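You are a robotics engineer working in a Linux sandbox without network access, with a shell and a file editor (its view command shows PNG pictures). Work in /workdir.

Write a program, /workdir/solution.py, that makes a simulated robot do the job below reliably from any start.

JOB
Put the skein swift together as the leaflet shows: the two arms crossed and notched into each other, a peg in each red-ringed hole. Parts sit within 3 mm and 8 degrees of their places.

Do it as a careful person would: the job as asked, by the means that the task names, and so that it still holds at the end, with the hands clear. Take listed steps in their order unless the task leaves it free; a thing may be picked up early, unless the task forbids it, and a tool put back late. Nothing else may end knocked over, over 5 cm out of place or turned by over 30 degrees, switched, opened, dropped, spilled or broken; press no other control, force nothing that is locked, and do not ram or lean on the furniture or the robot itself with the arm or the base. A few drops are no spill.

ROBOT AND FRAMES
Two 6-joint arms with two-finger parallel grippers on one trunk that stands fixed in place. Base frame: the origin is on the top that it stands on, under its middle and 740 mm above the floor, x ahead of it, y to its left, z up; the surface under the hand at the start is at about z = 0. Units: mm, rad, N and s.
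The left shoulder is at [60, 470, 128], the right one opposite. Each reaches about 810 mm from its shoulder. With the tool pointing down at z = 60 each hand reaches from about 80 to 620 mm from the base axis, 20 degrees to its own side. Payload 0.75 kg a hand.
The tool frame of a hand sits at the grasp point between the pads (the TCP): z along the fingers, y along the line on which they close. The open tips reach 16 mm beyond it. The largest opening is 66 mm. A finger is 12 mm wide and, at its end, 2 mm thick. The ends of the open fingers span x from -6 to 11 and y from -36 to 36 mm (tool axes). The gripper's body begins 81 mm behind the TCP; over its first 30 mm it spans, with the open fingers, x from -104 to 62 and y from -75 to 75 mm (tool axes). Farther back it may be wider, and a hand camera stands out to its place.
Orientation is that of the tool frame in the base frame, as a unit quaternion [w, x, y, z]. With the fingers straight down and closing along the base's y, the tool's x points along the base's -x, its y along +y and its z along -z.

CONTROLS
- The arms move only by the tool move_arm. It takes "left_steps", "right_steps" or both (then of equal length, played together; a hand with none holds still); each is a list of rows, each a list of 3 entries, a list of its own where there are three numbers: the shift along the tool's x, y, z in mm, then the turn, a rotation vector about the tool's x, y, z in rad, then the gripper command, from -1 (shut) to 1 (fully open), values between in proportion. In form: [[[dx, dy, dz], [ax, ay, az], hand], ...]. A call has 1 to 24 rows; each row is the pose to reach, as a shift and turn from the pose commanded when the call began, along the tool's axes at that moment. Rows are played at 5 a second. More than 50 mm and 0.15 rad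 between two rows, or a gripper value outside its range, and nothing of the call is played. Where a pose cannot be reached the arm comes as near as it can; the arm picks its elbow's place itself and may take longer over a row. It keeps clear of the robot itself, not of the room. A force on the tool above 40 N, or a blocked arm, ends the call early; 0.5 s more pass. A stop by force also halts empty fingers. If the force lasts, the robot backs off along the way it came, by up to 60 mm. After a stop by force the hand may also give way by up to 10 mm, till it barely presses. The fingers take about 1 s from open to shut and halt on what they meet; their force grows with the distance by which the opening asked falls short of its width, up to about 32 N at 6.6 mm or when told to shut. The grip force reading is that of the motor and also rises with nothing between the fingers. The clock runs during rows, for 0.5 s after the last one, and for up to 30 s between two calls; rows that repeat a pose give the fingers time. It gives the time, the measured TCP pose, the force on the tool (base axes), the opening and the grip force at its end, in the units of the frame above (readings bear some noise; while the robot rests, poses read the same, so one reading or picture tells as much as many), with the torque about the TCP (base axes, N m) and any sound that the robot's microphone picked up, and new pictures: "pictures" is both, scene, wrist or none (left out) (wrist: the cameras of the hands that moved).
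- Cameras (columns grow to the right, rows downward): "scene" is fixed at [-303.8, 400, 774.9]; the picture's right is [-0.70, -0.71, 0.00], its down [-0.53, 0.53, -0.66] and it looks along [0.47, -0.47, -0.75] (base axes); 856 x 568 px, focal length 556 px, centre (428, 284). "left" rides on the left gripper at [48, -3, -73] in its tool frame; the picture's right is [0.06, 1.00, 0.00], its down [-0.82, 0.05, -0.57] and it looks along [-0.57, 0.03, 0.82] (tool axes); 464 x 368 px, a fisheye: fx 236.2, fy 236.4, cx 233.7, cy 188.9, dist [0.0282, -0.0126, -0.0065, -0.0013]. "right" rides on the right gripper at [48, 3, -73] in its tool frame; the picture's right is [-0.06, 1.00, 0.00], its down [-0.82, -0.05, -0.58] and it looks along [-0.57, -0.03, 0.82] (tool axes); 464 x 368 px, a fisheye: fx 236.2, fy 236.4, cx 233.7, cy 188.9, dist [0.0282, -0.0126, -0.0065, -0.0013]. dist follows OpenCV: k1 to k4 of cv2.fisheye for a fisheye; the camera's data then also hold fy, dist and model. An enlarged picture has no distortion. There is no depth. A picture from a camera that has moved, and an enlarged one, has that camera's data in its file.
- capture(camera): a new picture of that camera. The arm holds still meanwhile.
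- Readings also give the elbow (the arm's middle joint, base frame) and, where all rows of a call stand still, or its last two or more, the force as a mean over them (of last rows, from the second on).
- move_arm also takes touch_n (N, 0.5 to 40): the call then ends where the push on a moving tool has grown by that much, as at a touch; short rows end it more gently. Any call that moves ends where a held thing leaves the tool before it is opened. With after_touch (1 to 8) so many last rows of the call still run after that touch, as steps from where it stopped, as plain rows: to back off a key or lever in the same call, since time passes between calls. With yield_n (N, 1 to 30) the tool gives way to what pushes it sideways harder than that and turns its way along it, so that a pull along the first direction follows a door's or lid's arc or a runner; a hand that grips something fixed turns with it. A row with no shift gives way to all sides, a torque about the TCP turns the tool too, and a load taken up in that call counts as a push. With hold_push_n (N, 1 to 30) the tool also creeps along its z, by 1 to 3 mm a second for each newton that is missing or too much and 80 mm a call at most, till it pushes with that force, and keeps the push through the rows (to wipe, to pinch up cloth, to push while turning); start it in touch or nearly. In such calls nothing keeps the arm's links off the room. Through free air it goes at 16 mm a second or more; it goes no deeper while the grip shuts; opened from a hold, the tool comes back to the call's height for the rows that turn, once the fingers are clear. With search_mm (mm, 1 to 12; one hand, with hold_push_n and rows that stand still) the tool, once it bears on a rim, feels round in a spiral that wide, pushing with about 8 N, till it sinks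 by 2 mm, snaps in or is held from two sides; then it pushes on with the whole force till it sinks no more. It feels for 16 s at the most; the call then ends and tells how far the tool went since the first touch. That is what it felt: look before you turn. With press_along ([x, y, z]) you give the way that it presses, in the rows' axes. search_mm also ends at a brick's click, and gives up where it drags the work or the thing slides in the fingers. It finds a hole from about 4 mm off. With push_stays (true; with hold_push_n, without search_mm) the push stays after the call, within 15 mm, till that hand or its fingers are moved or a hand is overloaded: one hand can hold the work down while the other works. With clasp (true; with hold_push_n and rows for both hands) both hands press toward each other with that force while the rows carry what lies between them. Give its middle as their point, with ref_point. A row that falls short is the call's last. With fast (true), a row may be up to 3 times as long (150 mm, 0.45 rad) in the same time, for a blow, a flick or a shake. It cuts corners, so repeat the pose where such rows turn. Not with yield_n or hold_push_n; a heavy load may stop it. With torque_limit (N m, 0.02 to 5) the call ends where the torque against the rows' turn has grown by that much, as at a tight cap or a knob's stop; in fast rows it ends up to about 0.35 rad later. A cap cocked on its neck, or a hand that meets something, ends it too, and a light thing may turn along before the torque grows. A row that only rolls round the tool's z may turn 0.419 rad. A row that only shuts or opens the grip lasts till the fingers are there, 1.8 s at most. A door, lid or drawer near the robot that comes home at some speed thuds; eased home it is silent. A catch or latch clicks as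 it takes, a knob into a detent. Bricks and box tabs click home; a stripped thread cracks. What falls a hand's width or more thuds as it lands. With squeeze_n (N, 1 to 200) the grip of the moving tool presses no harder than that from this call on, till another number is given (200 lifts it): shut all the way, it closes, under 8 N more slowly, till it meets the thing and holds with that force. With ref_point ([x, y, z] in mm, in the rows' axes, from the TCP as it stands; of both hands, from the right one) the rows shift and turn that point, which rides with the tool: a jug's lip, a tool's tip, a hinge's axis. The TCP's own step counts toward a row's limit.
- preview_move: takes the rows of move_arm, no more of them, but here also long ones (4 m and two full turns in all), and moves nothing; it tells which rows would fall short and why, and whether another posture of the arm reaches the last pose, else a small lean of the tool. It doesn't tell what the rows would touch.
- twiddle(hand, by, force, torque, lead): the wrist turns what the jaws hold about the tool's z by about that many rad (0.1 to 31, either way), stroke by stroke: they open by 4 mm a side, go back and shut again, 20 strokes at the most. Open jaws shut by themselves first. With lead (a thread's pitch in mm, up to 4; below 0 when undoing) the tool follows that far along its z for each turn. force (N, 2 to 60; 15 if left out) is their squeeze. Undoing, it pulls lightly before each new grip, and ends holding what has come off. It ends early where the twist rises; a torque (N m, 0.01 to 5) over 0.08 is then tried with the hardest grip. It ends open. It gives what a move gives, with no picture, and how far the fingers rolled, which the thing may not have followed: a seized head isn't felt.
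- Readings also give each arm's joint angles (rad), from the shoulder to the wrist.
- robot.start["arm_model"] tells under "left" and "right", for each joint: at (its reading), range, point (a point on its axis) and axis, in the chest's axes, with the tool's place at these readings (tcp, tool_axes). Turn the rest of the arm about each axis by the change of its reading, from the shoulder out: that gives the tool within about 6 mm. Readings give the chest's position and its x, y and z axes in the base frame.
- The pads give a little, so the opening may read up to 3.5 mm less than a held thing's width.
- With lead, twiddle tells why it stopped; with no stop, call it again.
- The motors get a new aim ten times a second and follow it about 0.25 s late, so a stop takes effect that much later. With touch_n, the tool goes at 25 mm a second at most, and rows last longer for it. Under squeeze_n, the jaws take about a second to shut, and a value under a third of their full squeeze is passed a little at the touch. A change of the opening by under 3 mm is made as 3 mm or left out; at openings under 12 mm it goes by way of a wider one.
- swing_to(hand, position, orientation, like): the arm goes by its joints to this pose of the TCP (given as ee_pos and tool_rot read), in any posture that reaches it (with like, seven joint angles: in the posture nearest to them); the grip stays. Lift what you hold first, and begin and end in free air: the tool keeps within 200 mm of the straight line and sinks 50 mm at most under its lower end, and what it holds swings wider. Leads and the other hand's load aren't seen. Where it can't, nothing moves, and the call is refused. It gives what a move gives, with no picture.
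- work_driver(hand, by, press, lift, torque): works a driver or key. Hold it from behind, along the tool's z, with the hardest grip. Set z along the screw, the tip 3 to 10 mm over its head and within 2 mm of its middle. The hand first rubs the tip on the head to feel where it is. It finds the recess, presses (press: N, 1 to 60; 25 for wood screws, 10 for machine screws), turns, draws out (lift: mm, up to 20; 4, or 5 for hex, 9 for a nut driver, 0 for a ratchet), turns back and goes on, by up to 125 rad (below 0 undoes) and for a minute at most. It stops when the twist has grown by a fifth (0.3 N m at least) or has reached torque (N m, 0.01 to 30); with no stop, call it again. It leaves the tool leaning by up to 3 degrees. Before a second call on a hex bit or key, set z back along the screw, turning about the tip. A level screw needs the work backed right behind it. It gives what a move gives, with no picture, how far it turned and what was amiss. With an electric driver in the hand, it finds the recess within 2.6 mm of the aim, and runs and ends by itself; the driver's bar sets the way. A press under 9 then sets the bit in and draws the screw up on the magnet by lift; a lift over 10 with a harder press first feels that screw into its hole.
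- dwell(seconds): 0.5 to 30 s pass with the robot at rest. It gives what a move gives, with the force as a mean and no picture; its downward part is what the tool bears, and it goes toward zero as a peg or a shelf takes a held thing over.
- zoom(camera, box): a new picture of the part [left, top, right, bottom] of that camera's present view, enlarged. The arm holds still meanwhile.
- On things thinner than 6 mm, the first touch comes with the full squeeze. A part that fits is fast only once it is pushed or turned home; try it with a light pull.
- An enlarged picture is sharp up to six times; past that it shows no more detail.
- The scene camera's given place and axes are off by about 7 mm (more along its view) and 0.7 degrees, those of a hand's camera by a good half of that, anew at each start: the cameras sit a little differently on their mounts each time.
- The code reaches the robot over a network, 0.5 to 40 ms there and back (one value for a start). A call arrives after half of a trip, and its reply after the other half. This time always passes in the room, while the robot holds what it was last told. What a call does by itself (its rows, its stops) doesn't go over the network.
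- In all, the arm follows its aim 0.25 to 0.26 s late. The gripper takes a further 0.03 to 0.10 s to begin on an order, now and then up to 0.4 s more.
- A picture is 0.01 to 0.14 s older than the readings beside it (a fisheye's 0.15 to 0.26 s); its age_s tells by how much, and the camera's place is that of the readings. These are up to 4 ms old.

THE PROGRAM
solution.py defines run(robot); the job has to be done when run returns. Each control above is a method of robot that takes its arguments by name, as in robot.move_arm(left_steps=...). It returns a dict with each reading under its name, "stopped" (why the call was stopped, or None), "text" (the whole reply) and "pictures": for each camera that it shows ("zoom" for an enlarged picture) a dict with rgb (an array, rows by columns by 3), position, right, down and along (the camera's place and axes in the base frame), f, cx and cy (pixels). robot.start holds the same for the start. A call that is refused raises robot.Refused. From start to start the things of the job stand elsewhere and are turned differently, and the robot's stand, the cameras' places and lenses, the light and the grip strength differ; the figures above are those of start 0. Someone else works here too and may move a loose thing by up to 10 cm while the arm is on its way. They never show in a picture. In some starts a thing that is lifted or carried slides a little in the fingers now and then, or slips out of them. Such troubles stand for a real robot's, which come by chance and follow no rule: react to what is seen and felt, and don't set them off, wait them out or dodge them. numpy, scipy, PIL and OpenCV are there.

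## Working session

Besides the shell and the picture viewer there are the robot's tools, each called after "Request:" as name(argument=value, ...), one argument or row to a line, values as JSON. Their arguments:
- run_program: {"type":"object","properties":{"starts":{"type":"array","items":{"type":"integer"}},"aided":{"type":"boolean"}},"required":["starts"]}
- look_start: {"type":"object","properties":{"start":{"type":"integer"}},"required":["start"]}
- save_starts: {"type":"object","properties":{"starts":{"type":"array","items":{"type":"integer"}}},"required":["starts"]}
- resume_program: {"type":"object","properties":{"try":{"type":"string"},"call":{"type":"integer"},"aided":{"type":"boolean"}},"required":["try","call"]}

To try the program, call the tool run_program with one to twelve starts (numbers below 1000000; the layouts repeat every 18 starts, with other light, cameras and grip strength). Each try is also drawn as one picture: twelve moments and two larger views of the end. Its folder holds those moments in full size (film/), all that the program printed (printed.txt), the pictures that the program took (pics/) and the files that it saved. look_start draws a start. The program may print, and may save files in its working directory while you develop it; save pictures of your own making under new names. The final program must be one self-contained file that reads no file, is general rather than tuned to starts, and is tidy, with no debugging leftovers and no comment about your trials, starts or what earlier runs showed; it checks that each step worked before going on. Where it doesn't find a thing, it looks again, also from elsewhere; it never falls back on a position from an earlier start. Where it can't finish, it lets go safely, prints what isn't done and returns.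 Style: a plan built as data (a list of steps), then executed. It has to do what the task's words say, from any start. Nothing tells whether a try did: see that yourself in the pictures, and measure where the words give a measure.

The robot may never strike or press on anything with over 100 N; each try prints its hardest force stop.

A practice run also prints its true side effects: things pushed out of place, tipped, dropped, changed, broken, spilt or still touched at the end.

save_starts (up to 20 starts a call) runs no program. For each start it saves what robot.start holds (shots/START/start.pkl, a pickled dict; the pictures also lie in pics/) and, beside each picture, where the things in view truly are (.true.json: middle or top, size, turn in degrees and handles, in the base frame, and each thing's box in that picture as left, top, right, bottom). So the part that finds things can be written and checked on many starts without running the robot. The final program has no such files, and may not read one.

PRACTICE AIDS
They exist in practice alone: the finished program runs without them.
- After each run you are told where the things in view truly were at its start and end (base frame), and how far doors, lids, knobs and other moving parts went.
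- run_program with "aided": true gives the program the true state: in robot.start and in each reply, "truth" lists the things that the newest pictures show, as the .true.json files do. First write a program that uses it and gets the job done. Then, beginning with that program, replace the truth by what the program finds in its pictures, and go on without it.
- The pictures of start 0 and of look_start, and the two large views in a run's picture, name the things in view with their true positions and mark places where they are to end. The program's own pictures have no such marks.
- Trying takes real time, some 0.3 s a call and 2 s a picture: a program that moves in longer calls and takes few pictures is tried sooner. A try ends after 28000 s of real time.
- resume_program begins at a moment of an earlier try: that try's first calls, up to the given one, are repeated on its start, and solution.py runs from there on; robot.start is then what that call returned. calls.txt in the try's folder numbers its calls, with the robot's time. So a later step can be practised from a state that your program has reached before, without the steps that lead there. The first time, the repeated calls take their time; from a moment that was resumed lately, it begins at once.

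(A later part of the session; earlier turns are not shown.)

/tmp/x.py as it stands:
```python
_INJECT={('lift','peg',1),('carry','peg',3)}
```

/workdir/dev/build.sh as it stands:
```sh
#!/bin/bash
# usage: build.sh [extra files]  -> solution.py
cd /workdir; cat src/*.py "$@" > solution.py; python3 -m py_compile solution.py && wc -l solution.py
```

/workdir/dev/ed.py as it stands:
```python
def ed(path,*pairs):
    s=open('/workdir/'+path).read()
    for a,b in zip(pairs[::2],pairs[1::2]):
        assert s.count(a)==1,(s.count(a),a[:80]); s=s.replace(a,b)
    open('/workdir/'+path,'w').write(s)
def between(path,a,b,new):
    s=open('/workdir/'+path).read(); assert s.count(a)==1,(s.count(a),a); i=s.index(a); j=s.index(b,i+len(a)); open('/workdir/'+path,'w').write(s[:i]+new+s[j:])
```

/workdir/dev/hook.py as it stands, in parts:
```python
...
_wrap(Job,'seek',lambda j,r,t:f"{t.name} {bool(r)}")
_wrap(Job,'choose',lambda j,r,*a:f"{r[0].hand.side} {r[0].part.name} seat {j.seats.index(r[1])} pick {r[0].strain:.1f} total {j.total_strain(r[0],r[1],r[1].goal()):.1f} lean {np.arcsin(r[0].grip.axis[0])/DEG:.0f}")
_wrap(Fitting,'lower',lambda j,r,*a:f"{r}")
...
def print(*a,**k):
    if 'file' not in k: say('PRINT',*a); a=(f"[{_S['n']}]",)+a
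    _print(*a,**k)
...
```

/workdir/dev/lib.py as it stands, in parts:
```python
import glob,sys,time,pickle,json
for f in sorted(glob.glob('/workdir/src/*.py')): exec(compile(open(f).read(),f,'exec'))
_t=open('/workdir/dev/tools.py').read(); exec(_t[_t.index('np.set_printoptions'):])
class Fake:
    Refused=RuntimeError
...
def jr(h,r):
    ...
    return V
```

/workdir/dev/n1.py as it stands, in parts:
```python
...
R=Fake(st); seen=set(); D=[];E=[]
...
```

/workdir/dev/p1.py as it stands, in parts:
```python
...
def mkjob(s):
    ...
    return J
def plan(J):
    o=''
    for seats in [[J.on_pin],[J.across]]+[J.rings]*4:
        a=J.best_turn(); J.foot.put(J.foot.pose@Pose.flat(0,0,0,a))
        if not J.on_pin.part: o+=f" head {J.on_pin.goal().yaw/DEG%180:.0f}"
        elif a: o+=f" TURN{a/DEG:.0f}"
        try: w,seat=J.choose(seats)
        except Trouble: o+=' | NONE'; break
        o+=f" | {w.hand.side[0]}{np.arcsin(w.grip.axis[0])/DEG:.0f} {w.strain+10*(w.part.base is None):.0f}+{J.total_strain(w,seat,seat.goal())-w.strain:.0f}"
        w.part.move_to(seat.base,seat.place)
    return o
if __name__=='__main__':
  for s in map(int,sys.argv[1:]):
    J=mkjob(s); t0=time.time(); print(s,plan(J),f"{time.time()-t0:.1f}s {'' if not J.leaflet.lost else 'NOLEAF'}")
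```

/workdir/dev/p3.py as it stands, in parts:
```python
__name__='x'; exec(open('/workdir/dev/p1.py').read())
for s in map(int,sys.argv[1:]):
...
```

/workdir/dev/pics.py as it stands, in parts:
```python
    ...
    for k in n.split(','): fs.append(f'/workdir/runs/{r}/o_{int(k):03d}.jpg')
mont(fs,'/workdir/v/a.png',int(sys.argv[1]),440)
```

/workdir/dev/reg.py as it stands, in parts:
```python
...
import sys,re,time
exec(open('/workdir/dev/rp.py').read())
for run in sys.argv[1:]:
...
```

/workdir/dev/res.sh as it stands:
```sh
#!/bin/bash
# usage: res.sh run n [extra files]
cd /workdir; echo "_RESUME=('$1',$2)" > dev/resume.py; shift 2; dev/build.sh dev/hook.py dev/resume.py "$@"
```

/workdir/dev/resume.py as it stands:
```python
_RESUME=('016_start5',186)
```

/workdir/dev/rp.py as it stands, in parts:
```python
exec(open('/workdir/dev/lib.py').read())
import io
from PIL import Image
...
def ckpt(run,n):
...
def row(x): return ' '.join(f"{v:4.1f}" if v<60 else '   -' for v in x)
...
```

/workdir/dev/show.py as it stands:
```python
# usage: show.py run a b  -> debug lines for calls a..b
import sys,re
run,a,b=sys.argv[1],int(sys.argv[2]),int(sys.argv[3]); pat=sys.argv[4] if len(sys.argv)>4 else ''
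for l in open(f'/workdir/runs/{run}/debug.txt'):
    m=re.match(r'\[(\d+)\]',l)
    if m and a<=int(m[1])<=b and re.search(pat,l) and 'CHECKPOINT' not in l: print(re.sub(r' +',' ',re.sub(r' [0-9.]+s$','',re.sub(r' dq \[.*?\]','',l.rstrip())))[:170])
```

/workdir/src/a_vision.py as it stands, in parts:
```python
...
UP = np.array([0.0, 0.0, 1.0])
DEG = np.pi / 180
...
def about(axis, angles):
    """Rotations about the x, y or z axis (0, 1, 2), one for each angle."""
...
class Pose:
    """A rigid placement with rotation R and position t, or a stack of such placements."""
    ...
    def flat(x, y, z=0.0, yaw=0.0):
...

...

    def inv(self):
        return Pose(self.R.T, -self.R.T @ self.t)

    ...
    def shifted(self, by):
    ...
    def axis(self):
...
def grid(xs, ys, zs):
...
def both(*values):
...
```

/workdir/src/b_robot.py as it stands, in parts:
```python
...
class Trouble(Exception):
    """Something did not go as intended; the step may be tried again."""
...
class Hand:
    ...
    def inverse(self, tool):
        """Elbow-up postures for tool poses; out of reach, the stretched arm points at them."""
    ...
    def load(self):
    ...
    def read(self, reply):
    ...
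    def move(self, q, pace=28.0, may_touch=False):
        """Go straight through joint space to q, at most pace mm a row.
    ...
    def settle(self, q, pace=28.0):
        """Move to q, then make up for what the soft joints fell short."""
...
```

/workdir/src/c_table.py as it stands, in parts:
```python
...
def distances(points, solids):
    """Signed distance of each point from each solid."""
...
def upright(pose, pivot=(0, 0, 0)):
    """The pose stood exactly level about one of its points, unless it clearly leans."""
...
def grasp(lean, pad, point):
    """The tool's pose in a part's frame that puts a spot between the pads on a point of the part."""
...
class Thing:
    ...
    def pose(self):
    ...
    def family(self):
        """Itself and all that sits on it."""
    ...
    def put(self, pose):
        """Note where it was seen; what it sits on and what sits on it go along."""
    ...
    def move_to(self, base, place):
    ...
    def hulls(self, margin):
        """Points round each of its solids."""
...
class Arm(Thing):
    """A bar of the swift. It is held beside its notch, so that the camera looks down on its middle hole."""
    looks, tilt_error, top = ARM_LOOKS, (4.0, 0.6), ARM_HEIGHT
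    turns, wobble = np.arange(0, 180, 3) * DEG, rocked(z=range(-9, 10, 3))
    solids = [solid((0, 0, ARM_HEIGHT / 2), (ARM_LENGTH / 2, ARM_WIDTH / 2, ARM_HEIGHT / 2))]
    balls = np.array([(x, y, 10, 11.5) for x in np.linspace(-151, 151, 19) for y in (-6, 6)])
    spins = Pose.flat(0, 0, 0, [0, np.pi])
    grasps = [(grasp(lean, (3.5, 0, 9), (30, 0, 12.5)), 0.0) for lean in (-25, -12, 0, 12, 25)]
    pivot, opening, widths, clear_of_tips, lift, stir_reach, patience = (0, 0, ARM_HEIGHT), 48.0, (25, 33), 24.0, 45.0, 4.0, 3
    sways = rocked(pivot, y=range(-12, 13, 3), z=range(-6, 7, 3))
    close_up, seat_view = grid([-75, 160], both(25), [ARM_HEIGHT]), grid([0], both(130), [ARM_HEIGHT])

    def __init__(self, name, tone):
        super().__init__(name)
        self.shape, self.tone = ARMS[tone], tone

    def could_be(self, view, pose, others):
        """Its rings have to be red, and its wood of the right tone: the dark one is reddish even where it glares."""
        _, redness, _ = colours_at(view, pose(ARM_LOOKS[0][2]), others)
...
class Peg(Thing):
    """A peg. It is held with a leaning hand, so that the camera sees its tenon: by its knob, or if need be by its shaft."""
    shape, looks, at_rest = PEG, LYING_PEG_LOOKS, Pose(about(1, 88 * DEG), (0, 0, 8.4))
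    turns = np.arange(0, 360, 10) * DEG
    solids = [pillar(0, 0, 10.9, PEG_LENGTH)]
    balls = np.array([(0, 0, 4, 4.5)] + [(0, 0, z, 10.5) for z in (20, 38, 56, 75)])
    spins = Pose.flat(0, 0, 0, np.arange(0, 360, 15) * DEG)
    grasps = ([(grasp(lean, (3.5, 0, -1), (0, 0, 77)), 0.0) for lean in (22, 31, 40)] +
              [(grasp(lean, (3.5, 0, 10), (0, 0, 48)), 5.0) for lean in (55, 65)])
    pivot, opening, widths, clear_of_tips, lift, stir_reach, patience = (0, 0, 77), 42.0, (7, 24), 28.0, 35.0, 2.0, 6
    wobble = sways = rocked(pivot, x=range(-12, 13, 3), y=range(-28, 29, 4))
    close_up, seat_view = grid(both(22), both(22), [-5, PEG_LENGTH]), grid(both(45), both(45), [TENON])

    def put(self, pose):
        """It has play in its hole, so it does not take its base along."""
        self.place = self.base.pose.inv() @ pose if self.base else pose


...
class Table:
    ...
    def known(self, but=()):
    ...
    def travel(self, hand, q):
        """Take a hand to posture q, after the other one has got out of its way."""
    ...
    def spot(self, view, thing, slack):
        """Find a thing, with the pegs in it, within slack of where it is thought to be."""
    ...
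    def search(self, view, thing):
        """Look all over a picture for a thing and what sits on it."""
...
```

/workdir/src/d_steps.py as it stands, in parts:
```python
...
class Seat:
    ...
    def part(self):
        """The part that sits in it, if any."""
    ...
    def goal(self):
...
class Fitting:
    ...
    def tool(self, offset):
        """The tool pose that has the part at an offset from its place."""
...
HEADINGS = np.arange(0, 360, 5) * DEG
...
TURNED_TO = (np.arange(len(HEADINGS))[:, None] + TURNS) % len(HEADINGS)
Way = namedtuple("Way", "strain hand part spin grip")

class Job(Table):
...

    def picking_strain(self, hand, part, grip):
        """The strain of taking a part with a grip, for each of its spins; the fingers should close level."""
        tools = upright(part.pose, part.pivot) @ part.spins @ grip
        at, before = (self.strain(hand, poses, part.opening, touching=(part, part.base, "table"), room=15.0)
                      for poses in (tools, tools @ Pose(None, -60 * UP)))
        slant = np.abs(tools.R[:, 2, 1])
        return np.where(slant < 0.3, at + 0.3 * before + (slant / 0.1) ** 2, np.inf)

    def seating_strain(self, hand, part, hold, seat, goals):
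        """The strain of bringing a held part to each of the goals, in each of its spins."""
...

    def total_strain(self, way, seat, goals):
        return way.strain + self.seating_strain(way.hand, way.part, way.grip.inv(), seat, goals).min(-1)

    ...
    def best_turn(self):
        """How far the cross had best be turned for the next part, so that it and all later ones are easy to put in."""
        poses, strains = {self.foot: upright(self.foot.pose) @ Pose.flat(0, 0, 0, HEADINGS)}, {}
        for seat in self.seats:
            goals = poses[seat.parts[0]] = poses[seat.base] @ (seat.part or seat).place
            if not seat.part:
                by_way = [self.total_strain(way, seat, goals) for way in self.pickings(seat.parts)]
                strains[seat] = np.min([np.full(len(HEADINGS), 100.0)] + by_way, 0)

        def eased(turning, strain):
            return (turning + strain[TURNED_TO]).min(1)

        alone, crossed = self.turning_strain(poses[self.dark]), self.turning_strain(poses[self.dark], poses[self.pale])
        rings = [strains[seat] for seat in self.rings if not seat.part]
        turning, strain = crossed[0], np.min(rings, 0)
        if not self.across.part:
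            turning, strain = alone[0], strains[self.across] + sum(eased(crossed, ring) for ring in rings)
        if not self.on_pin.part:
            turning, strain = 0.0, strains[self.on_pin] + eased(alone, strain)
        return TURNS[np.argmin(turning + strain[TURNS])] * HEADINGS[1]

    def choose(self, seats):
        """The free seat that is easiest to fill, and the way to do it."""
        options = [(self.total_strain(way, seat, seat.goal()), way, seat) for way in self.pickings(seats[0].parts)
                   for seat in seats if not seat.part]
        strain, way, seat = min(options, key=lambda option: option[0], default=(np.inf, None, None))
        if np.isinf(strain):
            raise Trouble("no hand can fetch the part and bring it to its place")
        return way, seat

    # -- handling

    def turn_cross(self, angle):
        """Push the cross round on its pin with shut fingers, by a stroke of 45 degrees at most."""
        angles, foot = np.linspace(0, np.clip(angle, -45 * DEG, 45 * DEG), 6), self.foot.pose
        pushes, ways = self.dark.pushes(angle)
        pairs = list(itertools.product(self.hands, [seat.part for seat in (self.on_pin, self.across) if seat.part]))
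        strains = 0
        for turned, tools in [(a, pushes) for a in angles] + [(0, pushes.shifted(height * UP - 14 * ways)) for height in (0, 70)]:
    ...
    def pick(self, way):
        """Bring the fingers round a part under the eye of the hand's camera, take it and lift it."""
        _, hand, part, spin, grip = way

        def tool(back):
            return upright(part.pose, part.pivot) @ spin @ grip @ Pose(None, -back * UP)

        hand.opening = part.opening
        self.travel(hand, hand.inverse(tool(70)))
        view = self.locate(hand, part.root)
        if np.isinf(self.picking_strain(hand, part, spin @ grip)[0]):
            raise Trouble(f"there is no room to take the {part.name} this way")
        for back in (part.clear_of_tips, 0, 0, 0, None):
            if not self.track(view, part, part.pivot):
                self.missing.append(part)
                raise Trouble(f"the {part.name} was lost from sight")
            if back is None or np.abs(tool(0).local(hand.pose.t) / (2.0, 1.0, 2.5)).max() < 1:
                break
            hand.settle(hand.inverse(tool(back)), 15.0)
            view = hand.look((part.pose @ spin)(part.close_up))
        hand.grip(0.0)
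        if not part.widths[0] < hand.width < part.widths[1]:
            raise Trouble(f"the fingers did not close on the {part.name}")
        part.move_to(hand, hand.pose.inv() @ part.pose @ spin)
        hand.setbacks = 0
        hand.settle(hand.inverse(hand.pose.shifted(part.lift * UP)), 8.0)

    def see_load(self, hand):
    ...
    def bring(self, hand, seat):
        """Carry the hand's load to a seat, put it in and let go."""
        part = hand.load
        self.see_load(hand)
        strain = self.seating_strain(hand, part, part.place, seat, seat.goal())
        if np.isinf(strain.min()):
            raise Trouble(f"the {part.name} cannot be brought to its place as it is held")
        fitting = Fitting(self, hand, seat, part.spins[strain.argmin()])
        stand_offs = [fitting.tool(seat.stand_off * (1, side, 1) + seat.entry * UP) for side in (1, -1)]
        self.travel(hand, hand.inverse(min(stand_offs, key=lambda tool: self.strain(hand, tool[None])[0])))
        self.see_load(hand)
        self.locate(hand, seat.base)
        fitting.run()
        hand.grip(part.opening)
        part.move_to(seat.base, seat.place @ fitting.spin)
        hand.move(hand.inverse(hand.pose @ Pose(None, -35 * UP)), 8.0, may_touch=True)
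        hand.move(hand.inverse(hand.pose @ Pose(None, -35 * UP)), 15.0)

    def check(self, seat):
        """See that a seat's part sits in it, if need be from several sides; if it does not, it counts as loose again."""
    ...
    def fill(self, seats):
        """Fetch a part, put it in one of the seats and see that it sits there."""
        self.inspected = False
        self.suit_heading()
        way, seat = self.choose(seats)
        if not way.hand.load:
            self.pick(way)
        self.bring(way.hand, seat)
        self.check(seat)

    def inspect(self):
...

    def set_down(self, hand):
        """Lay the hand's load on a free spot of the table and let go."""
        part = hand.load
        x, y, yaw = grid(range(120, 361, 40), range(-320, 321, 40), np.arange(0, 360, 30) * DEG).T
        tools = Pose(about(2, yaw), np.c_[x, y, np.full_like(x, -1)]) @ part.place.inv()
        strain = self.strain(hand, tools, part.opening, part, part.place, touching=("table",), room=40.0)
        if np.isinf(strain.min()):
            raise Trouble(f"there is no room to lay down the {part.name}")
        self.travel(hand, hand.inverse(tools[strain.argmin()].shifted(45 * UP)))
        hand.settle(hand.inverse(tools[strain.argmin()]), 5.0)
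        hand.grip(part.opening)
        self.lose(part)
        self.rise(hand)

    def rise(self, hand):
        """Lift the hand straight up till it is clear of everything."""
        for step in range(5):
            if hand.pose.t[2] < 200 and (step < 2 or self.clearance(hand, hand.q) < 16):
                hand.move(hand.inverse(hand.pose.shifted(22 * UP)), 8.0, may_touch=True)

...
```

```bash
cd /workdir && cat > dev/mc.py <<'E'
# usage: mc.py seed0 seed1 -> plans with one thing moved at random
exec(open('/workdir/dev/p1.py').read().split("if __name__")[0])
def moved(seed):
    g=np.random.default_rng(seed); J=mkjob(seed%18); t=[J.foot,J.dark,J.pale,J.block][g.choice(4,p=[.3,.3,.3,.1])]; p0=t.pose
    for _ in range(200):
        a,d=g.uniform(0,7),g.uniform(50,100); t.put(Pose.flat(*(p0.t[:2]+d*np.array([np.cos(a),np.sin(a)])),0,p0.yaw+g.normal(0,0.06)))
        pts=np.vstack(t.hulls(0)); 
        if isinstance(t,Arm): pts=t.pose(grid(np.linspace(-160,160,33),[-15,15],[10]))
        solids=J.fixtures+[(o.pose@p,h,r) for o in J.known(t.family()) for p,h,r in o.solids]
        if distances(pts,solids).min()>3: break
    return J,t
if __name__=='__main__':
  for s in range(int(sys.argv[1]),int(sys.argv[2])):
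    J,t=moved(s); w=f"{t.name[:4]}{t.pose.t[:2].round()}"; print(s,s%18,w,plan(J),flush=True)
E
(python3 dev/mc.py 0 54 > /tmp/a.txt & python3 dev/mc.py 54 108 > /tmp/b.txt; wait); cat /tmp/a.txt /tmp/b.txt > /tmp/mc0.txt; wc -l /tmp/mc0.txt; grep -E 'NONE|[ +][0-9]{2,}\+|\+[0-9]{2,}' /tmp/mc0.txt
```

```text
Still running in the background as job /tmp/bash_jobs.1000/33a56c60ae5d (pid 6980).
```

```bash
cat /tmp/bash_jobs.1000/33a56c60ae5d/stdout; cd /workdir; time python3 dev/p1.py 0 13 17; echo $OMP_NUM_THREADS
```

```text
108 /tmp/mc0.txt
2 2 foot[ 32. 235.]  head 142 | l12 5+0 | NONE
27 9 pale[217. 298.]  head 128 | NONE
44 8 foot[175.  -1.]  head 154 | NONE
49 13 dark[ 283. -275.]  head 130 | NONE
71 17 foot[359.  -7.]  head 54 | r25 0+1 | NONE
85 13 foot[502.   1.]  head 26 | r-25 0+1 TURN-50 | r-25 0+1 | l31 0+0 | l31 0+1 TURN-45 | l31 0+1 | l65 8+10
0  head 138 | l-12 0+1 | l-12 0+1 | r22 0+0 | r22 0+0 | r22 0+0 | r22 0+0 15.3s 
13  head 115 | r-25 0+2 TURN15 | r-25 0+2 | l31 0+0 | l31 0+0 | l31 0+0 TURN15 | l40 1+6 8.9s 
17  head 29 | r-25 1+1 TURN-45 | r-25 1+2 | l22 0+0 | l31 0+0 | l40 1+1 | l40 1+2 9.0s 

real	0m33.967s
user	0m33.240s
sys	0m0.619s
```

```bash
cd /workdir && cat > /tmp/e.py <<'E'
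exec(open('/workdir/dev/mc.py').read().split("if __name__")[0]); 
_r=open('/workdir/dev/rp.py').read(); exec(_r[_r.index('def row'):])
def plot(J,name):
    im=np.full((500,450,3),255,np.uint8); P=lambda p:np.c_[225-p[:,1]*0.4,400-p[:,0]*0.4].astype(np.int32)
    for t in J.known():
        for h in t.hulls(0): cv2.polylines(im,[cv2.convexHull(P(h))],True,(0,0,200) if t is J.dark else (0,0,0),1)
    for p,h,r in J.fixtures:
        if r: cv2.circle(im,tuple(P(p.t[None])[0].tolist()),int(r*.4),(200,0,0),1)
    cv2.putText(im,name,(5,20),0,.6,(0,0,0)); return im[150:480]
ims=[]
for s in (2,27,44,49,71):
    J,t=moved(s); o=plan(J); ims.append(plot(J,str(s)))
    seat=[x for x in J.seats if not x.part][0]; part=seat.parts[0]; print(s,o)
    for h in J.hands:
        print('  ',h.side,'pick',row([J.picking_strain(h,part,g).min() for g,_ in part.grasps]),' seat',row([J.seating_strain(h,part,g.inv(),seat,upright(J.foot.pose)@Pose.flat(0,0,0,HEADINGS)@J.foot.pose.inv()@seat.goal()).min() for g,_ in part.grasps]))
ims.append(ims[0]*0+255); cv2.imwrite('/workdir/v/a.png',np.vstack([np.hstack(ims[:3]),np.hstack(ims[3:])]))
E
python3 /tmp/e.py
```

```text
Traceback (most recent call last):
  File "/tmp/e.py", line 1, in <module>
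    exec(open('/workdir/dev/mc.py').read().split("if __name__")[0]);
    ~~~~^^^^^^^^^^^^^^^^^^^^^^^^^^^^^^^^^^^^^^^^^^^^^^^^^^^^^^^^^^^
  File "<string>", line 2
    exec(open('/workdir/dev/p1.py').read().split("
                                                 ^
SyntaxError: unterminated string literal (detected at line 2)
```

View /workdir/v/a.png

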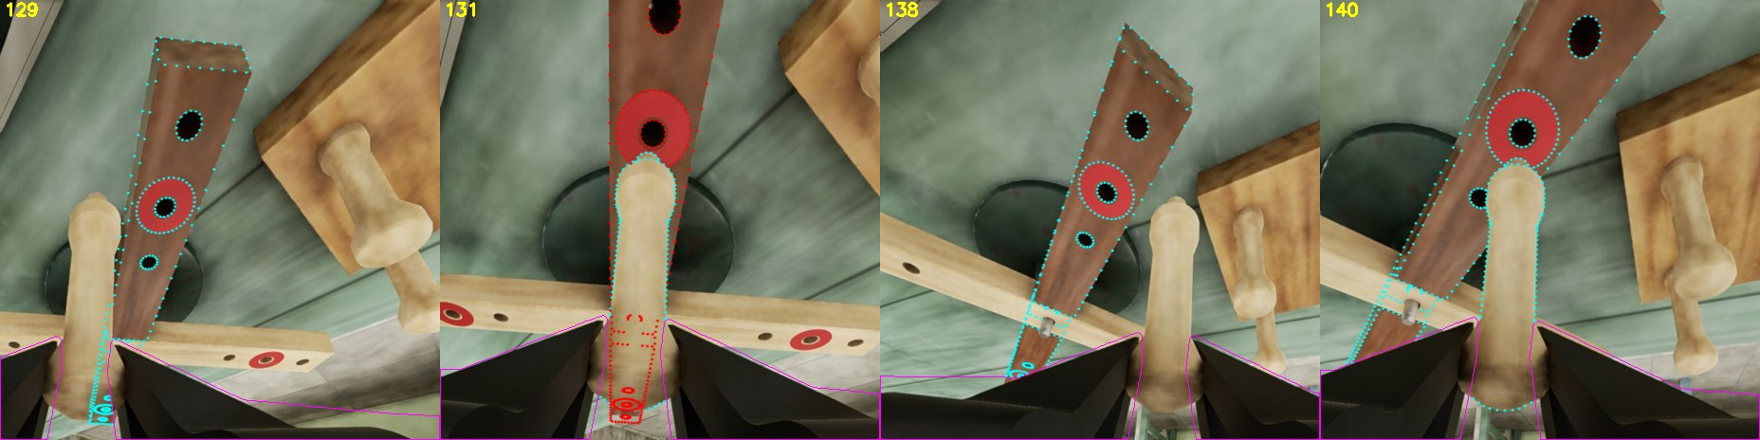

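```bash
cd /workdir && sed -i '1s/.*/exec(open("\/workdir\/dev\/mc.py").read().rsplit("if __name__",1)[0])/' /tmp/e.py && python3 /tmp/e.py
```

```text
2  head 142 | l12 5+0 | NONE
   left pick    -    -    -    -    -  seat  0.1  0.0  0.0  0.1  0.5
   right pick  0.3  0.2  0.1  0.4  0.9  seat    -    -    -    -    -
27  head 128 | NONE
   left pick    -    -    -    -    -  seat  0.5  0.4  0.4  0.2  0.0
   right pick    -    -    -    -    -  seat  0.5  0.5  0.5  0.3  0.1
44  head 154 | NONE
   left pick  0.3  0.2  0.1  0.3  1.1  seat  0.5  0.5  0.5  0.2  0.1
   right pick    -    -    -    -    -  seat  0.5  0.4  0.5  0.2  0.1
49  head 130 | NONE
   left pick    -    -    -    -    -  seat  1.3  2.0  4.2 10.1  0.5
   right pick    -    -    -    -    -  seat  1.6  3.3  9.1    -  1.2
71  head 54 | r25 0+1 | NONE
   left pick    -    -    -    -    -  seat  0.6  0.8  5.0    -  0.7
   right pick  0.5  0.2  0.1  0.0  0.3  seat  0.6  0.7  1.0  1.3  0.3
```

View /workdir/v/a.png

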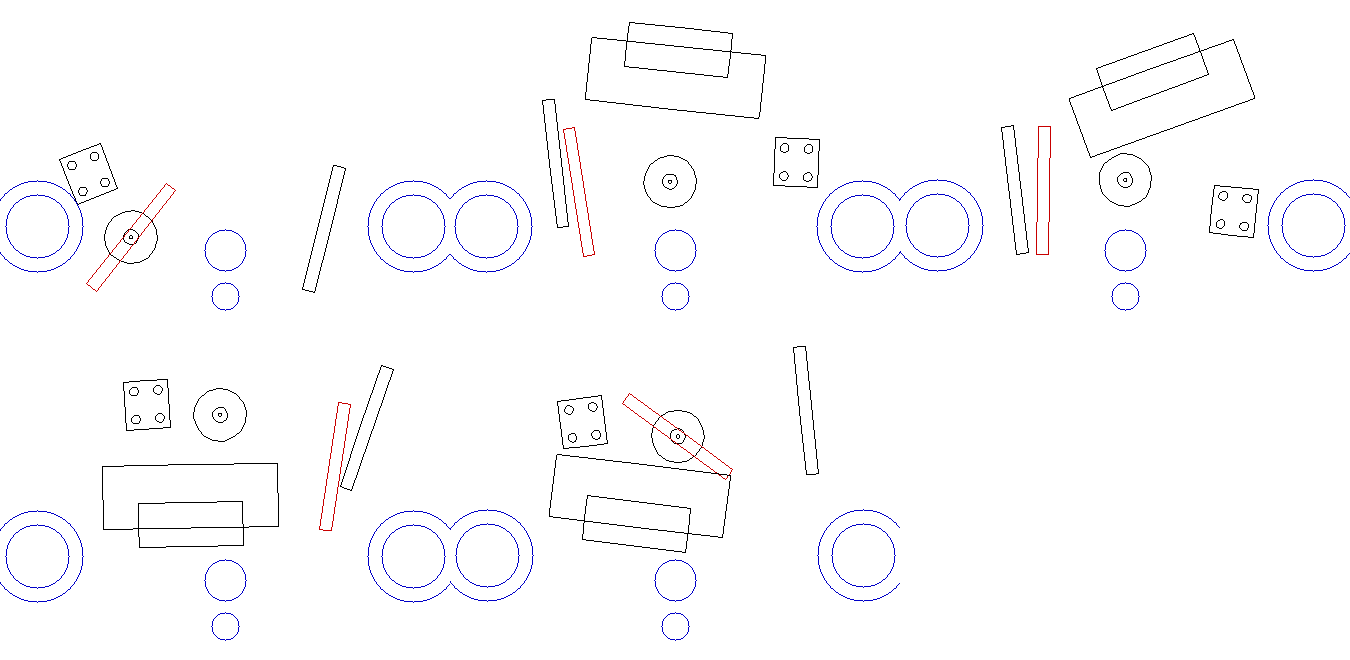

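```bash
cd /workdir && grep -H -E "search (dark arm|pale arm|foot|peg block) ok.* d\[" runs/*/debug.txt | python3 -c "
import sys,re,numpy as np
for l in sys.stdin:
    d=np.array(re.search(r' d\[(.*?)\]',l)[1].split(),float)
    if np.hypot(*d[:2])>35: print(re.sub(' +',' ',l[5:].replace('/debug.txt','').strip())[:150], round(np.hypot(*d[:2])))
"
```

```text
011_start0:[167] search dark arm ok s0.91 n237 e10.30 [ 228.5 -106.1 14.5] yaw134.5 ax[-0.8 2.6] d[ 18. -32.8 -28.1] 0.5s 37
013_start1:[12] search dark arm ok s0.77 n190 e5.32 [200.7 90.9 -6.2] yaw172.9 ax[-0.8 -1.1] d[ 15.7 -41. -1.7] 0.4s 44
014_start12:[26] search dark arm ok s0.93 n215 e0.86 [147.4 148.6 -2.8] yaw17.4 ax[-0.3 0.5] d[-24.8 26.8 -0.6] 0.5s 37
014_start16:[32] search dark arm ok s0.38 n239 e1.44 [ 162.5 -212.4 0.4] yaw-0.6 ax[0.2 2. ] d[ 81.2 -23.5 -1.3] 1.0s 85
014_start2:[77] search pale arm ok s0.94 n234 e0.44 [ 7. -189.8 -1. ] yaw166.2 ax[-0.2 0.6] d[-38.9 58.5 -0.9] 0.5s 70
016_start11:[41] search dark arm ok s0.98 n271 e1.33 [182.3 104.3 -0.1] yaw1.4 ax[-0.2 0.1] d[ 72.3 -58.6 -1. ] 0.5s 93
016_start6:[80] search pale arm ok s0.92 n226 e0.97 [ 23.4 -251.9 0.7] yaw10.9 ax[ 0.2 -0.8] d[-56.6 53.3 0.1] 0.5s 78
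021_start23:[30] search dark arm ok s0.87 n279 e0.41 [315.9 106.2 0.3] yaw175.6 ax[-0.1 0.4] d[ 56.2 -26.5 1. ] 0.5s 62
021_start26:[35] search dark arm ok s0.96 n249 e8.33 [102.3 204. 0. ] yaw0.3 ax[ 1.4 -0.2] d[-52.8 -1.2 -0.9] 0.5s 53
022_start53:[43] search foot ok s0.88 n94 e4.70 [502.4 3.8 0. ] yaw-0.0 ax[ 0.2 -0.3] d[ 67.5 -37.1 0. ] 0.2s 77
023_start0:[78] search pale arm ok s0.23 n198 e8.77 [103.9 333.3 0. ] yaw11.4 ax[-1.5 2.9] d[-20.1 73.5 0. ] 0.6s 76
023_start1:[16] search foot ok s0.82 n140 e0.96 [271.2 -34.7 1.6] yaw0.2 ax[ 0.7 -0.2] d[90.4 14.3 1.6] 0.2s 92
```

```bash
cd /workdir && cat > /tmp/e2.py <<'E'
exec(open('/tmp/e.py').read().split('ims=[]')[0])
ims=[]
for s,n,x,y,yaw in [(16,'dark',162.5,-212.4,-.6),(2,'pale',7,-189.8,166),(11,'dark',182,104,1.4),(6,'pale',23,-252,11),(5,'dark',316,106,175.6),(8,'dark',102,204,0),(17,'foot',502,4,0),(0,'pale',101,335,12),(1,'foot',272,-37,0)]:
    J=mkjob(s); t=getattr(J,n); p0=t.pose; t.put(Pose.flat(x,y,0,yaw*DEG))
    if n=='pale': J.dark.lost=True
    pts=t.pose(grid(np.linspace(-160,160,33),[-15,15],[10])) if n!='foot' else np.vstack(t.hulls(0))
    print(s,n,round(np.linalg.norm(t.pose.t-p0.t)),{o.name:round(float(distances(pts,[(o.pose@p,h,r) for p,h,r in o.solids]).min())) for o in J.known([t]+J.pegs)},'fixt',round(float(distances(pts,J.fixtures).min())))
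E
python3 /tmp/e2.py
```

```text
16 dark 78 {'foot': 86, 'pale arm': 24, 'peg block': 376} fixt 127
2 pale 74 {'foot': 271, 'peg block': 465} fixt 113
11 dark 95 {'foot': 86, 'pale arm': 142, 'peg block': 275, 'leaflet': 46} fixt 34
6 pale 81 {'foot': 206, 'peg block': 430} fixt 89
5 dark 64 {'foot': 91, 'pale arm': 103, 'peg block': 294, 'leaflet': 16} fixt 133
8 dark 46 {'foot': 208, 'pale arm': 22, 'peg block': 400, 'leaflet': 96} fixt 134
17 foot 76 {'dark arm': 109, 'pale arm': 240, 'peg block': 119, 'leaflet': 155} fixt 383
0 pale 79 {'foot': 343, 'peg block': 513, 'leaflet': 172} fixt 9
1 foot 91 {'dark arm': 49, 'pale arm': 156, 'peg block': 148, 'leaflet': 43} fixt 155
```

```bash
cd /workdir && python3 - <<'E'
exec(open('dev/ed.py').read())
ed('src/a_vision.py','''    def inv(self):
        return Pose(self.R.T''','''    def each(self, others):
        """Every one of this stack combined with every one of another."""
        return Pose(self.R[..., None, :, :], self.t[..., None, :]) @ others

    def inv(self):
        return Pose(self.R.T''')
ed('src/c_table.py',
'''    grasps = [(grasp(lean, (3.5, 0, 9), (30, 0, 12.5)), 0.0) for lean in (-25, -12, 0, 12, 25)]
''','''    grasps = [(grasp(lean, (3.5, 0, 9), (30, 0, 12.5)), 0.0) for lean in (-25, -12, 0, 12, 25)]
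    handholds = [(grasp(lean, (3.5, 0, 9), (x, 0, 12.5)), abs(x) / 15) for lean in (-38, -20, 0, 20, 38) for x in both(30, 55)]
    rests = [(Pose(), 0.0)]
''',
'''              [(grasp(lean, (3.5, 0, 10), (0, 0, 48)), 5.0) for lean in (55, 65)])
''','''              [(grasp(lean, (3.5, 0, 10), (0, 0, 48)), 5.0) for lean in (55, 65)])
    handholds = grasps[:3] + [(grasp(lean, (3.5, 0, 10), (0, 0, 48)) @ flip, 0.0) for lean in (65, 90, 115)
                              for flip in (Pose(), Pose.flat(7, 0, 0, np.pi))]
    rests = [(at_rest, 0.0), (Pose(), 40.0)]
''')
between('src/d_steps.py','    def picking_strain(','    def total_strain(','''    def picking_strain(self, hand, part, grip, poses):
        """The strain of taking a part with a grip from each of the poses, in each of its spins; the fingers should close level."""
        tools = poses.each(part.spins) @ grip
        slant = np.abs(tools.R[..., 2, 1])
        level, strain = slant < 0.3, np.full(slant.shape, np.inf)
        at, before = (self.strain(hand, tools[level] @ Pose(None, -back * UP), part.opening,
                                  touching=(part, part.base, "table"), room=15.0) for back in (0, 60))
        strain[level] = at + 0.3 * before + (slant[level] / 0.1) ** 2
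        return strain

    def seating_strain(self, hand, part, hold, seat, goals):
        """The strain of bringing a held part to each of the goals, in each of its spins."""
        poses, touching = goals.each(part.spins), (seat.base, self.foot, self.dark, self.pale, "table")
        return sum(share * self.strain(hand, poses.shifted(UP * height) @ hold.inv(), part.opening, part, hold, touching=touching)
                   for share, height in ((0.7, 0.0), (0.3, seat.entry + 25)))

    def pickings(self, parts, grasps):
        """For each hand and grasp the best way to take one of the parts; one that is held comes first, then one that has strayed."""
        for hand in self.hands:
            if hand.load in parts:
                return [Way(0.0, hand, hand.load, Pose(), hand.load.place.inv())]
        ways, loose = [], [part for part in self.known() if part in parts and part.base in (None, self.block)]
        for hand, (grip, reluctance) in itertools.product(self.hands, grasps if loose else []):
            strains = [(self.picking_strain(hand, part, grip, upright(part.pose, part.pivot)) + 3 * bool(part.base), part) for part in loose]
            strain, part = min(strains, key=lambda item: item[0].min())
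            if np.isfinite(strain.min()):
                ways.append(Way(strain.min() + reluctance, hand, part, part.spins[strain.argmin()], grip))
        return sorted(ways, key=lambda way: way.strain)

    def resting_place(self, hand, part, grip):
        """The strain of laying a part on a free spot and of bringing it from there to a seat, and its pose on the best such spot."""
        x, y, yaw = grid(range(120, 401, 40), range(-320, 321, 40), np.arange(0, 360, 30) * DEG).T
        seats, options = [seat for seat in self.seats if part in seat.parts and not seat.part], [(np.inf, None)]
        for rest, reluctance in part.rests:
            poses = Pose(about(2, yaw), np.c_[x, y, 0 * x]) @ rest
            laying = self.strain(hand, poses @ grip, part.opening, part, grip.inv(), touching=("table",), room=40.0) + reluctance
            good = np.isfinite(laying) & (laying < laying.min() + 6)
            onward = np.full(good.sum(), 200.0)
            for taker, (regrip, reluctance) in itertools.product(self.hands, part.grasps):
                seating = min([100.0] + [self.seating_strain(taker, part, regrip.inv(), seat, seat.goal()).min() for seat in seats])
                onward = np.minimum(onward, self.picking_strain(taker, part, regrip, poses[good]).min(-1) + reluctance + seating)
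            options += zip(laying[good] + onward, poses[good])
        return min(options, key=lambda option: option[0])

''')
ed('src/d_steps.py',"for way in self.pickings(seat.parts)]","for way in self.pickings(seat.parts, seat.parts[0].grasps)]",
"        if np.isinf(self.picking_strain(hand, part, spin @ grip)[0]):","        if np.isinf(self.picking_strain(hand, part, spin @ grip, upright(part.pose, part.pivot))[0]):",
'''        self.bring(way.hand, seat)
        self.check(seat)
''','''        if seat:
            self.bring(way.hand, seat)
            self.check(seat)
        else:
            self.see_load(way.hand)
            self.set_down(way.hand)
''',
'Way = namedtuple','DETOUR = 15.0\nWay = namedtuple')
between('src/d_steps.py','    def choose(','    # -- handling','''    def choose(self, seats):
        """The free seat that is easiest to fill and the way to do it; or no seat, if the part had better be laid elsewhere first."""
        parts = seats[0].parts
        options = [(self.total_strain(way, seat, seat.goal()), way, seat) for way in self.pickings(parts, parts[0].grasps)
                   for seat in seats if not seat.part]
        if all(strain > DETOUR for strain, _, _ in options):
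            options += [(DETOUR + way.strain + self.resting_place(way.hand, way.part, way.grip)[0], way, None)
                        for way in self.pickings(parts, parts[0].handholds)[:4]]
        strain, way, seat = min(options, key=lambda option: option[0], default=(np.inf, None, None))
        if np.isinf(strain):
            raise Trouble("no hand can fetch the part and bring it to its place")
        return way, seat

''')
between('src/d_steps.py','    def set_down(','    def rise(','''    def set_down(self, hand):
        """Lay the hand's load on a free spot of the table and let go."""
        part = hand.load
        _, pose = self.resting_place(hand, part, part.place.inv())
        if pose is None:
            raise Trouble(f"there is no room to lay down the {part.name}")
        for height, go in ((45, partial(self.travel, hand)), (8, partial(hand.settle, pace=8.0)), (-1, partial(hand.move, pace=3.0, may_touch=True))):
            go(hand.inverse(pose.shifted(height * UP) @ part.place.inv()))
        self.let_go(hand, None, pose)

''')
ed('src/d_steps.py','''        hand.grip(part.opening)
        part.move_to(seat.base, seat.place @ fitting.spin)
        hand.move(hand.inverse(hand.pose @ Pose(None, -35 * UP)), 8.0, may_touch=True)
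        hand.move(hand.inverse(hand.pose @ Pose(None, -35 * UP)), 15.0)
''','''        self.let_go(hand, seat.base, seat.place @ fitting.spin)

    def let_go(self, hand, base, place):
        """Open the fingers and draw them back from their load, which is now at place on base."""
        hand.grip(hand.load.opening)
        hand.load.move_to(base, place)
        hand.move(hand.inverse(hand.pose @ Pose(None, -35 * UP)), 8.0, may_touch=True)
        hand.move(hand.inverse(hand.pose @ Pose(None, -35 * UP)), 15.0)
''','''        for height, go in ((45, partial(self.travel, hand)), (8, partial(hand.settle, pace=8.0)), (-1, partial(hand.move, pace=3.0, may_touch=True))):
            go(hand.inverse(pose.shifted(height * UP) @ part.place.inv()))
''','''        tool = pose @ part.place.inv()
        self.travel(hand, hand.inverse(tool.shifted(45 * UP)))
        hand.settle(hand.inverse(tool.shifted(10 * UP)), 8.0)
        hand.move(hand.inverse(tool.shifted(-UP)), 3.0, may_touch=True)
''')
between('dev/p1.py','def plan(J):',"if __name__",'''def plan(J):
    o=''
    for seats,n in [([J.on_pin],1),([J.across],1)]+[(J.rings,n) for n in (1,2,3,4)]:
      for k in range(4):
        if sum(bool(s.part) for s in seats)>=n: break
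        if k==3: return o+' | NONE'
        a=J.best_turn(); J.foot.put(J.foot.pose@Pose.flat(0,0,0,a))
        if not J.on_pin.part: o+=f" head {J.on_pin.goal().yaw/DEG%180:.0f}"
        elif a: o+=f" TURN{a/DEG:.0f}"
        try: w,seat=J.choose(seats)
        except Trouble: return o+' | NONE'
        o+=f" | {w.hand.side[0]}{np.arctan2(w.grip.axis[0],-w.grip.axis[2])/DEG:.0f} {w.strain-3*bool(w.part.base):.0f}"
        if seat: o+=f"+{J.total_strain(w,seat,seat.goal())-w.strain:.0f}"; w.part.move_to(seat.base,seat.place)
        else: c,p=J.resting_place(w.hand,w.part,w.grip); o+=f" SHIFT{p.t[:2].round()}{c:.0f}"; w.part.move_to(None,p)
    return o
''')
ed('dev/hook.py',"seat {j.seats.index(r[1])} pick {r[0].strain:.1f} total {j.total_strain(r[0],r[1],r[1].goal()):.1f} lean {np.arcsin(r[0].grip.axis[0])/DEG:.0f}","seat {r[1] and j.seats.index(r[1])} pick {r[0].strain:.1f} total {j.total_strain(r[0],r[1],r[1].goal()) if r[1] else -1:.1f} lean {np.arctan2(r[0].grip.axis[0],-r[0].grip.axis[2])/DEG:.0f} at {r[0].grip.t}")
E
cat > /tmp/e3.py <<'E'
exec(open("/workdir/dev/mc.py").read().rsplit("if __name__",1)[0])
_r=open('/workdir/dev/rp.py').read(); exec(_r[_r.index('import io'):])
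for k in sys.argv[1:]:
    t0=time.time()
    if ':' in k: r,n=k.split(':'); J=ckpt(r,int(n))
    else: J,t=moved(int(k))
    print(k,plan(J),f"{time.time()-t0:.0f}s",flush=True)
E
python3 /tmp/e3.py 023_start0:78 023_start3:249 2 & python3 /tmp/e3.py 27 49; wait
```

```text
023_start0:78  | l38 9 SHIFT[120. 160.]2 | l-12 0+1 | r22 0+0 | r22 0+0 | r22 0+0 | r22 0+0 17s
27  head 128 | l0 23 SHIFT[160. 160.]1 head 38 | l0 0+0 | l0 0+0 | r22 0+0 | r22 0+0 | r22 0+1 | r40 1+0 18s
023_start3:249  | r90 13 SHIFT[ 240. -320.]9 | r55 6+3 1s
49  head 130 | r-20 14 SHIFT[ 280. -200.]100 head 115 | r-25 0+2 TURN15 | r-25 0+2 | l31 0+0 | l31 0+0 | l31 0+0 TURN15 | l40 1+6 12s
2  head 142 | l12 5+0 | r0 2 SHIFT[ 240. -160.]100 TURN-15 | l-25 6+15 | l22 0+0 | l22 1+0 | l22 1+0 | l22 1+0 22s
```

```bash
cd /workdir && grep CHECKPOINT runs/023_start0/debug.txt | head -8 | tr '\n' ' '; dev/res.sh 023_start0 78
```

```text
[0] CHECKPOINT [24] CHECKPOINT [70] CHECKPOINT [73] CHECKPOINT [78] CHECKPOINT [78] CHECKPOINT [81] CHECKPOINT [81] CHECKPOINT 1873 solution.py
```

Request:
resume_program(
  try="023_start0",
  call=78,
)

```text
start 0: the program ran to its end; ended at 449 s after 207 calls; force stops 0; side effects: none; picture: runs/024_start0/film.png
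truly, at the start (base frame, mm): swift foot middle [199.0, -78.0, 38.0], turned -97.0 degrees; dark arm middle [116.0, 156.0, 10.0], turned 0.0 degrees; pale arm middle [122.0, 259.0, 10.0], turned 9.0 degrees; swift peg middle [197.0, -217.0, 54.0], turned -93.0 degrees; swift peg middle [267.0, -220.0, 54.0], turned -93.0 degrees; swift peg middle [194.0, -277.0, 54.0], turned -93.0 degrees; swift peg middle [264.0, -280.0, 54.0], turned -93.0 degrees; swift leaflet middle [476.0, 14.0, 133.0], turned -72.0 degrees; peg block middle [230.0, -248.0, 12.0], turned -93.0 degrees
truly, at the end (base frame, mm): swift foot middle [199.0, -78.0, 38.0], turned -97.0 degrees; dark arm middle [199.0, -78.0, 52.0], turned 136.0 degrees; pale arm middle [199.0, -78.0, 52.0], turned 46.0 degrees; swift peg middle [281.0, -158.0, 92.0], turned -90.0 degrees; swift peg middle [116.0, 2.0, 92.0], turned -60.0 degrees; swift peg middle [279.0, 4.0, 92.0], turned -88.0 degrees; swift peg middle [119.0, -161.0, 91.0], turned -58.0 degrees; peg block middle [230.0, -248.0, 12.0], turned -92.0 degrees
[285] The swift is put together.
[285] robot time 448.5 cpu 44
```

```bash
cd /workdir && python3 dev/show.py 024_start0 78 108 | cut -c1-140; dev/res.sh 023_start3 249
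```

```text
[78] best_turn 0 from 136
[78] choose left pale arm seat None pick 9.3 total -1.0 lean 38 at [-57.8 0. 21.7]
[78] route left 1 -> [-0.3 -0. 2.3 -0.3 1.5 2.7]
[80] move left tcp [202.3 352.1 76.3] err [ 0.1 -2.1 -0.6] F [2.5, -0.5, 2.4] w 47.5
[81] learn [-0.5 0.3 -0. 2.4 -0.3 1.2] [-0.1 -0. -0.2 -0.7 -0.4 -2.6] [-9.6 12.1]
[81] spot pale arm ok s0.93 n241 e0.42 [101.6 335.2 -0.6] yaw11.9 ax[0. 1.] d[-2.3 2. -0.6]
[81] track pale arm ok s0.93 n241 e0.41 [101.5 335.3 -0.6] yaw11.9 ax[0.1 0.6] d[-0. 0.1 -0. ]
[82] move left tcp [174.2 347.2 39.9] err [ 1.6 -3.4 -0.2] F [2.9, 0.6, 4.4] w 47.5
[83] move left tcp [173.2 347.3 41.9] err [ 0.6 -3.2 1.8] F [5.6, -2.5, -4.3] w 47.5
[84] move left tcp [173.7 348.5 40.8] err [-0. -1.6 -0. ] F [6.7, -2.5, -3.7] w 47.5
[85] track pale arm ok s0.89 n628 e0.19 [101.5 335.9 -0.9] yaw11.8 ax[0. 0.8] d[-0.1 0.5 -0.3]
[86] move left tcp [157.5 345.9 20.1] err [-0.6 -2.1 -0.7] F [2.8, -0.6, 4.1] w 47.5
[87] move left tcp [157.1 346.9 20.6] err [ 0. -1.6 0.1] F [2.3, -1.9, 0.9] w 47.5
[88] track pale arm ok s0.93 n610 e0.13 [101.3 335.9 -0.5] yaw11.8 ax[-0. 0.7] d[-0.1 -0. 0.4]
[89] move left tcp [159.2 346.8 21.8] err [ 1.3 -1.2 0.6] F [-1.9, 0.1, -6.5] w 47.5
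[90] track pale arm ok s0.93 n618 e0.14 [101.2 336. -0.6] yaw11.9 ax[0. 0.8] d[-0.1 0.1 -0.1]
[91] move left tcp [157.4 348. 21.3] err [-0.4 -0.1 0.2] F [0.8, -1.0, 2.9] w 47.5
[92] track pale arm ok s0.93 n617 e0.13 [101.4 336. -0.4] yaw11.8 ax[0. 0.7] d[0.2 0. 0.2]
[93] grip left (0.0,) width 29.5
[94] move left tcp [158. 348. 66.] err [ 0.8 -0.1 -0.3] F [-1.6, -0.5, -7.4] w 29.5
[95] track5 pale arm ok s0.93 n585 e0.16 [102.1 335.7 44.3] yaw-168.4 ax[-0.3 0.8] d[-0.1 0.3 -0.1]
[95] see_load left pale arm hold [-57.2 0. 22.1] yaw-179.4 ax[35.2 -0.3]
[95] route left 1 -> [-1.1 0.5 1.6 -0.3 1.7 2.6]
[96] move left tcp [172.6 131.6 67.6] err [3.1 0.2 0.5] F [-4.3, 10.0, -0.6] w 29.5
[97] move left tcp [170.8 132.1 31.8] err [ 1.3 0.7 -0.3] F [1.7, -2.7, 2.1] w 29.5
[98] move left tcp [171.9 132.6 23. ] err [2.4 1.2 1.9] F [1.2, -1.1, 2.9] w 29.5
[99] grip left (48.0,) width 47.5
[100] move left tcp [192. 123.9 49.3] err [1.8 1.9 0.2] F [-4.8, 8.8, -1.1] w 47.5
[101] move left tcp [211.5 115. 77.9] err [1.2 2.2 1. ] F [-6.4, 9.7, 0.0] w 47.5
[101] set_down 
[101] best_turn 0 from 136
[101] choose left pale arm seat 1 pick 0.1 total 1.1 lean -12 at [35.3 0. 20.6]
[101] route left 1 -> [-1.2 0.2 1.8 -0.1 1.3 -0.6]
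[103] move left tcp [163.9 136.5 89.7] err [0.8 1.4 0.6] F [4.9, -10.9, -1.1] w 47.5
[104] learn [-0.5 0.3 -0. 2.4 -0.4 1.2] [-0.1 -0. -0.2 -0.7 -0.4 -2.6] [-9.5 12.1]
[104] spot pale arm ok s1.00 n202 e0.89 [123.4 161.3 0.2] yaw149.7 ax[0.5 0.4] d[3.4 1.3 0.2]
[104] track pale arm ok s1.00 n202 e0.84 [123.4 161.4 0.1] yaw149.7 ax[0.3 0.1] d[ 0.1 0.1 -0. ]
[105] move left tcp [159.4 142.5 45.6] err [1.1 1.3 1.4] F [1.8, -1.9, 3.6] w 47.5
[106] move left tcp [158.9 142.1 43.1] err [ 0.4 1.4 -2.5] F [1.2, -2.7, 2.7] w 47.5
[107] track pale arm ok s0.97 n264 e0.49 [123.8 161.4 0.1] yaw149.8 ax[0.1 0.2] d[ 0.3 -0. -0. ]
[108] move left tcp [154. 143.8 20.3] err [-0.3 0.1 -0.4] F [-0.1, -2.2, 3.7] w 47.5
1873 solution.py
```

Request:
resume_program(
  try="023_start3",
  call=249,
)

```text
start 3: the program ran to its end; ended at 492 s after 72 calls; force stops 0; side effects: none; picture: runs/025_start3/film.png
truly, at the start (base frame, mm): swift foot middle [182.0, -39.0, 38.0], turned -77.0 degrees; dark arm middle [251.0, 135.0, 10.0], turned -23.0 degrees; pale arm middle [145.0, 289.0, 10.0], turned -12.0 degrees; swift peg middle [70.0, -261.0, 54.0], turned -62.0 degrees; swift peg middle [132.0, -228.0, 54.0], turned -62.0 degrees; swift peg middle [98.0, -314.0, 54.0], turned -62.0 degrees; swift peg middle [160.0, -281.0, 54.0], turned -62.0 degrees; swift leaflet middle [465.0, -185.0, 133.0], turned -95.0 degrees; peg block middle [115.0, -271.0, 12.0], turned -62.0 degrees
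truly, at the end (base frame, mm): swift foot middle [182.0, -39.0, 38.0], turned -77.0 degrees; dark arm middle [181.0, -39.0, 52.0], turned -68.0 degrees; pale arm middle [181.0, -39.0, 52.0], turned 23.0 degrees; swift peg middle [138.0, 68.0, 92.0], turned -61.0 degrees; swift peg middle [75.0, -83.0, 91.0], turned -85.0 degrees; swift peg middle [287.0, 5.0, 92.0], turned 158.0 degrees; swift peg middle [224.0, -145.0, 92.0], turned -23.0 degrees; swift leaflet middle [465.0, -185.0, 133.0], turned -95.0 degrees
[321] The swift is put together.
[321] robot time 491.8 cpu 16
```

```bash
cd /workdir && sed -i 's/for x in both(30, 55)\]/for x in both(30, 55, 80)]/' src/c_table.py && echo "_INJECT={('near','peg',1),('hover','peg',2),('carry','peg',7)}" > /tmp/x.py; dev/build.sh dev/hook.py /tmp/x.py
```

```text
1873 solution.py
```

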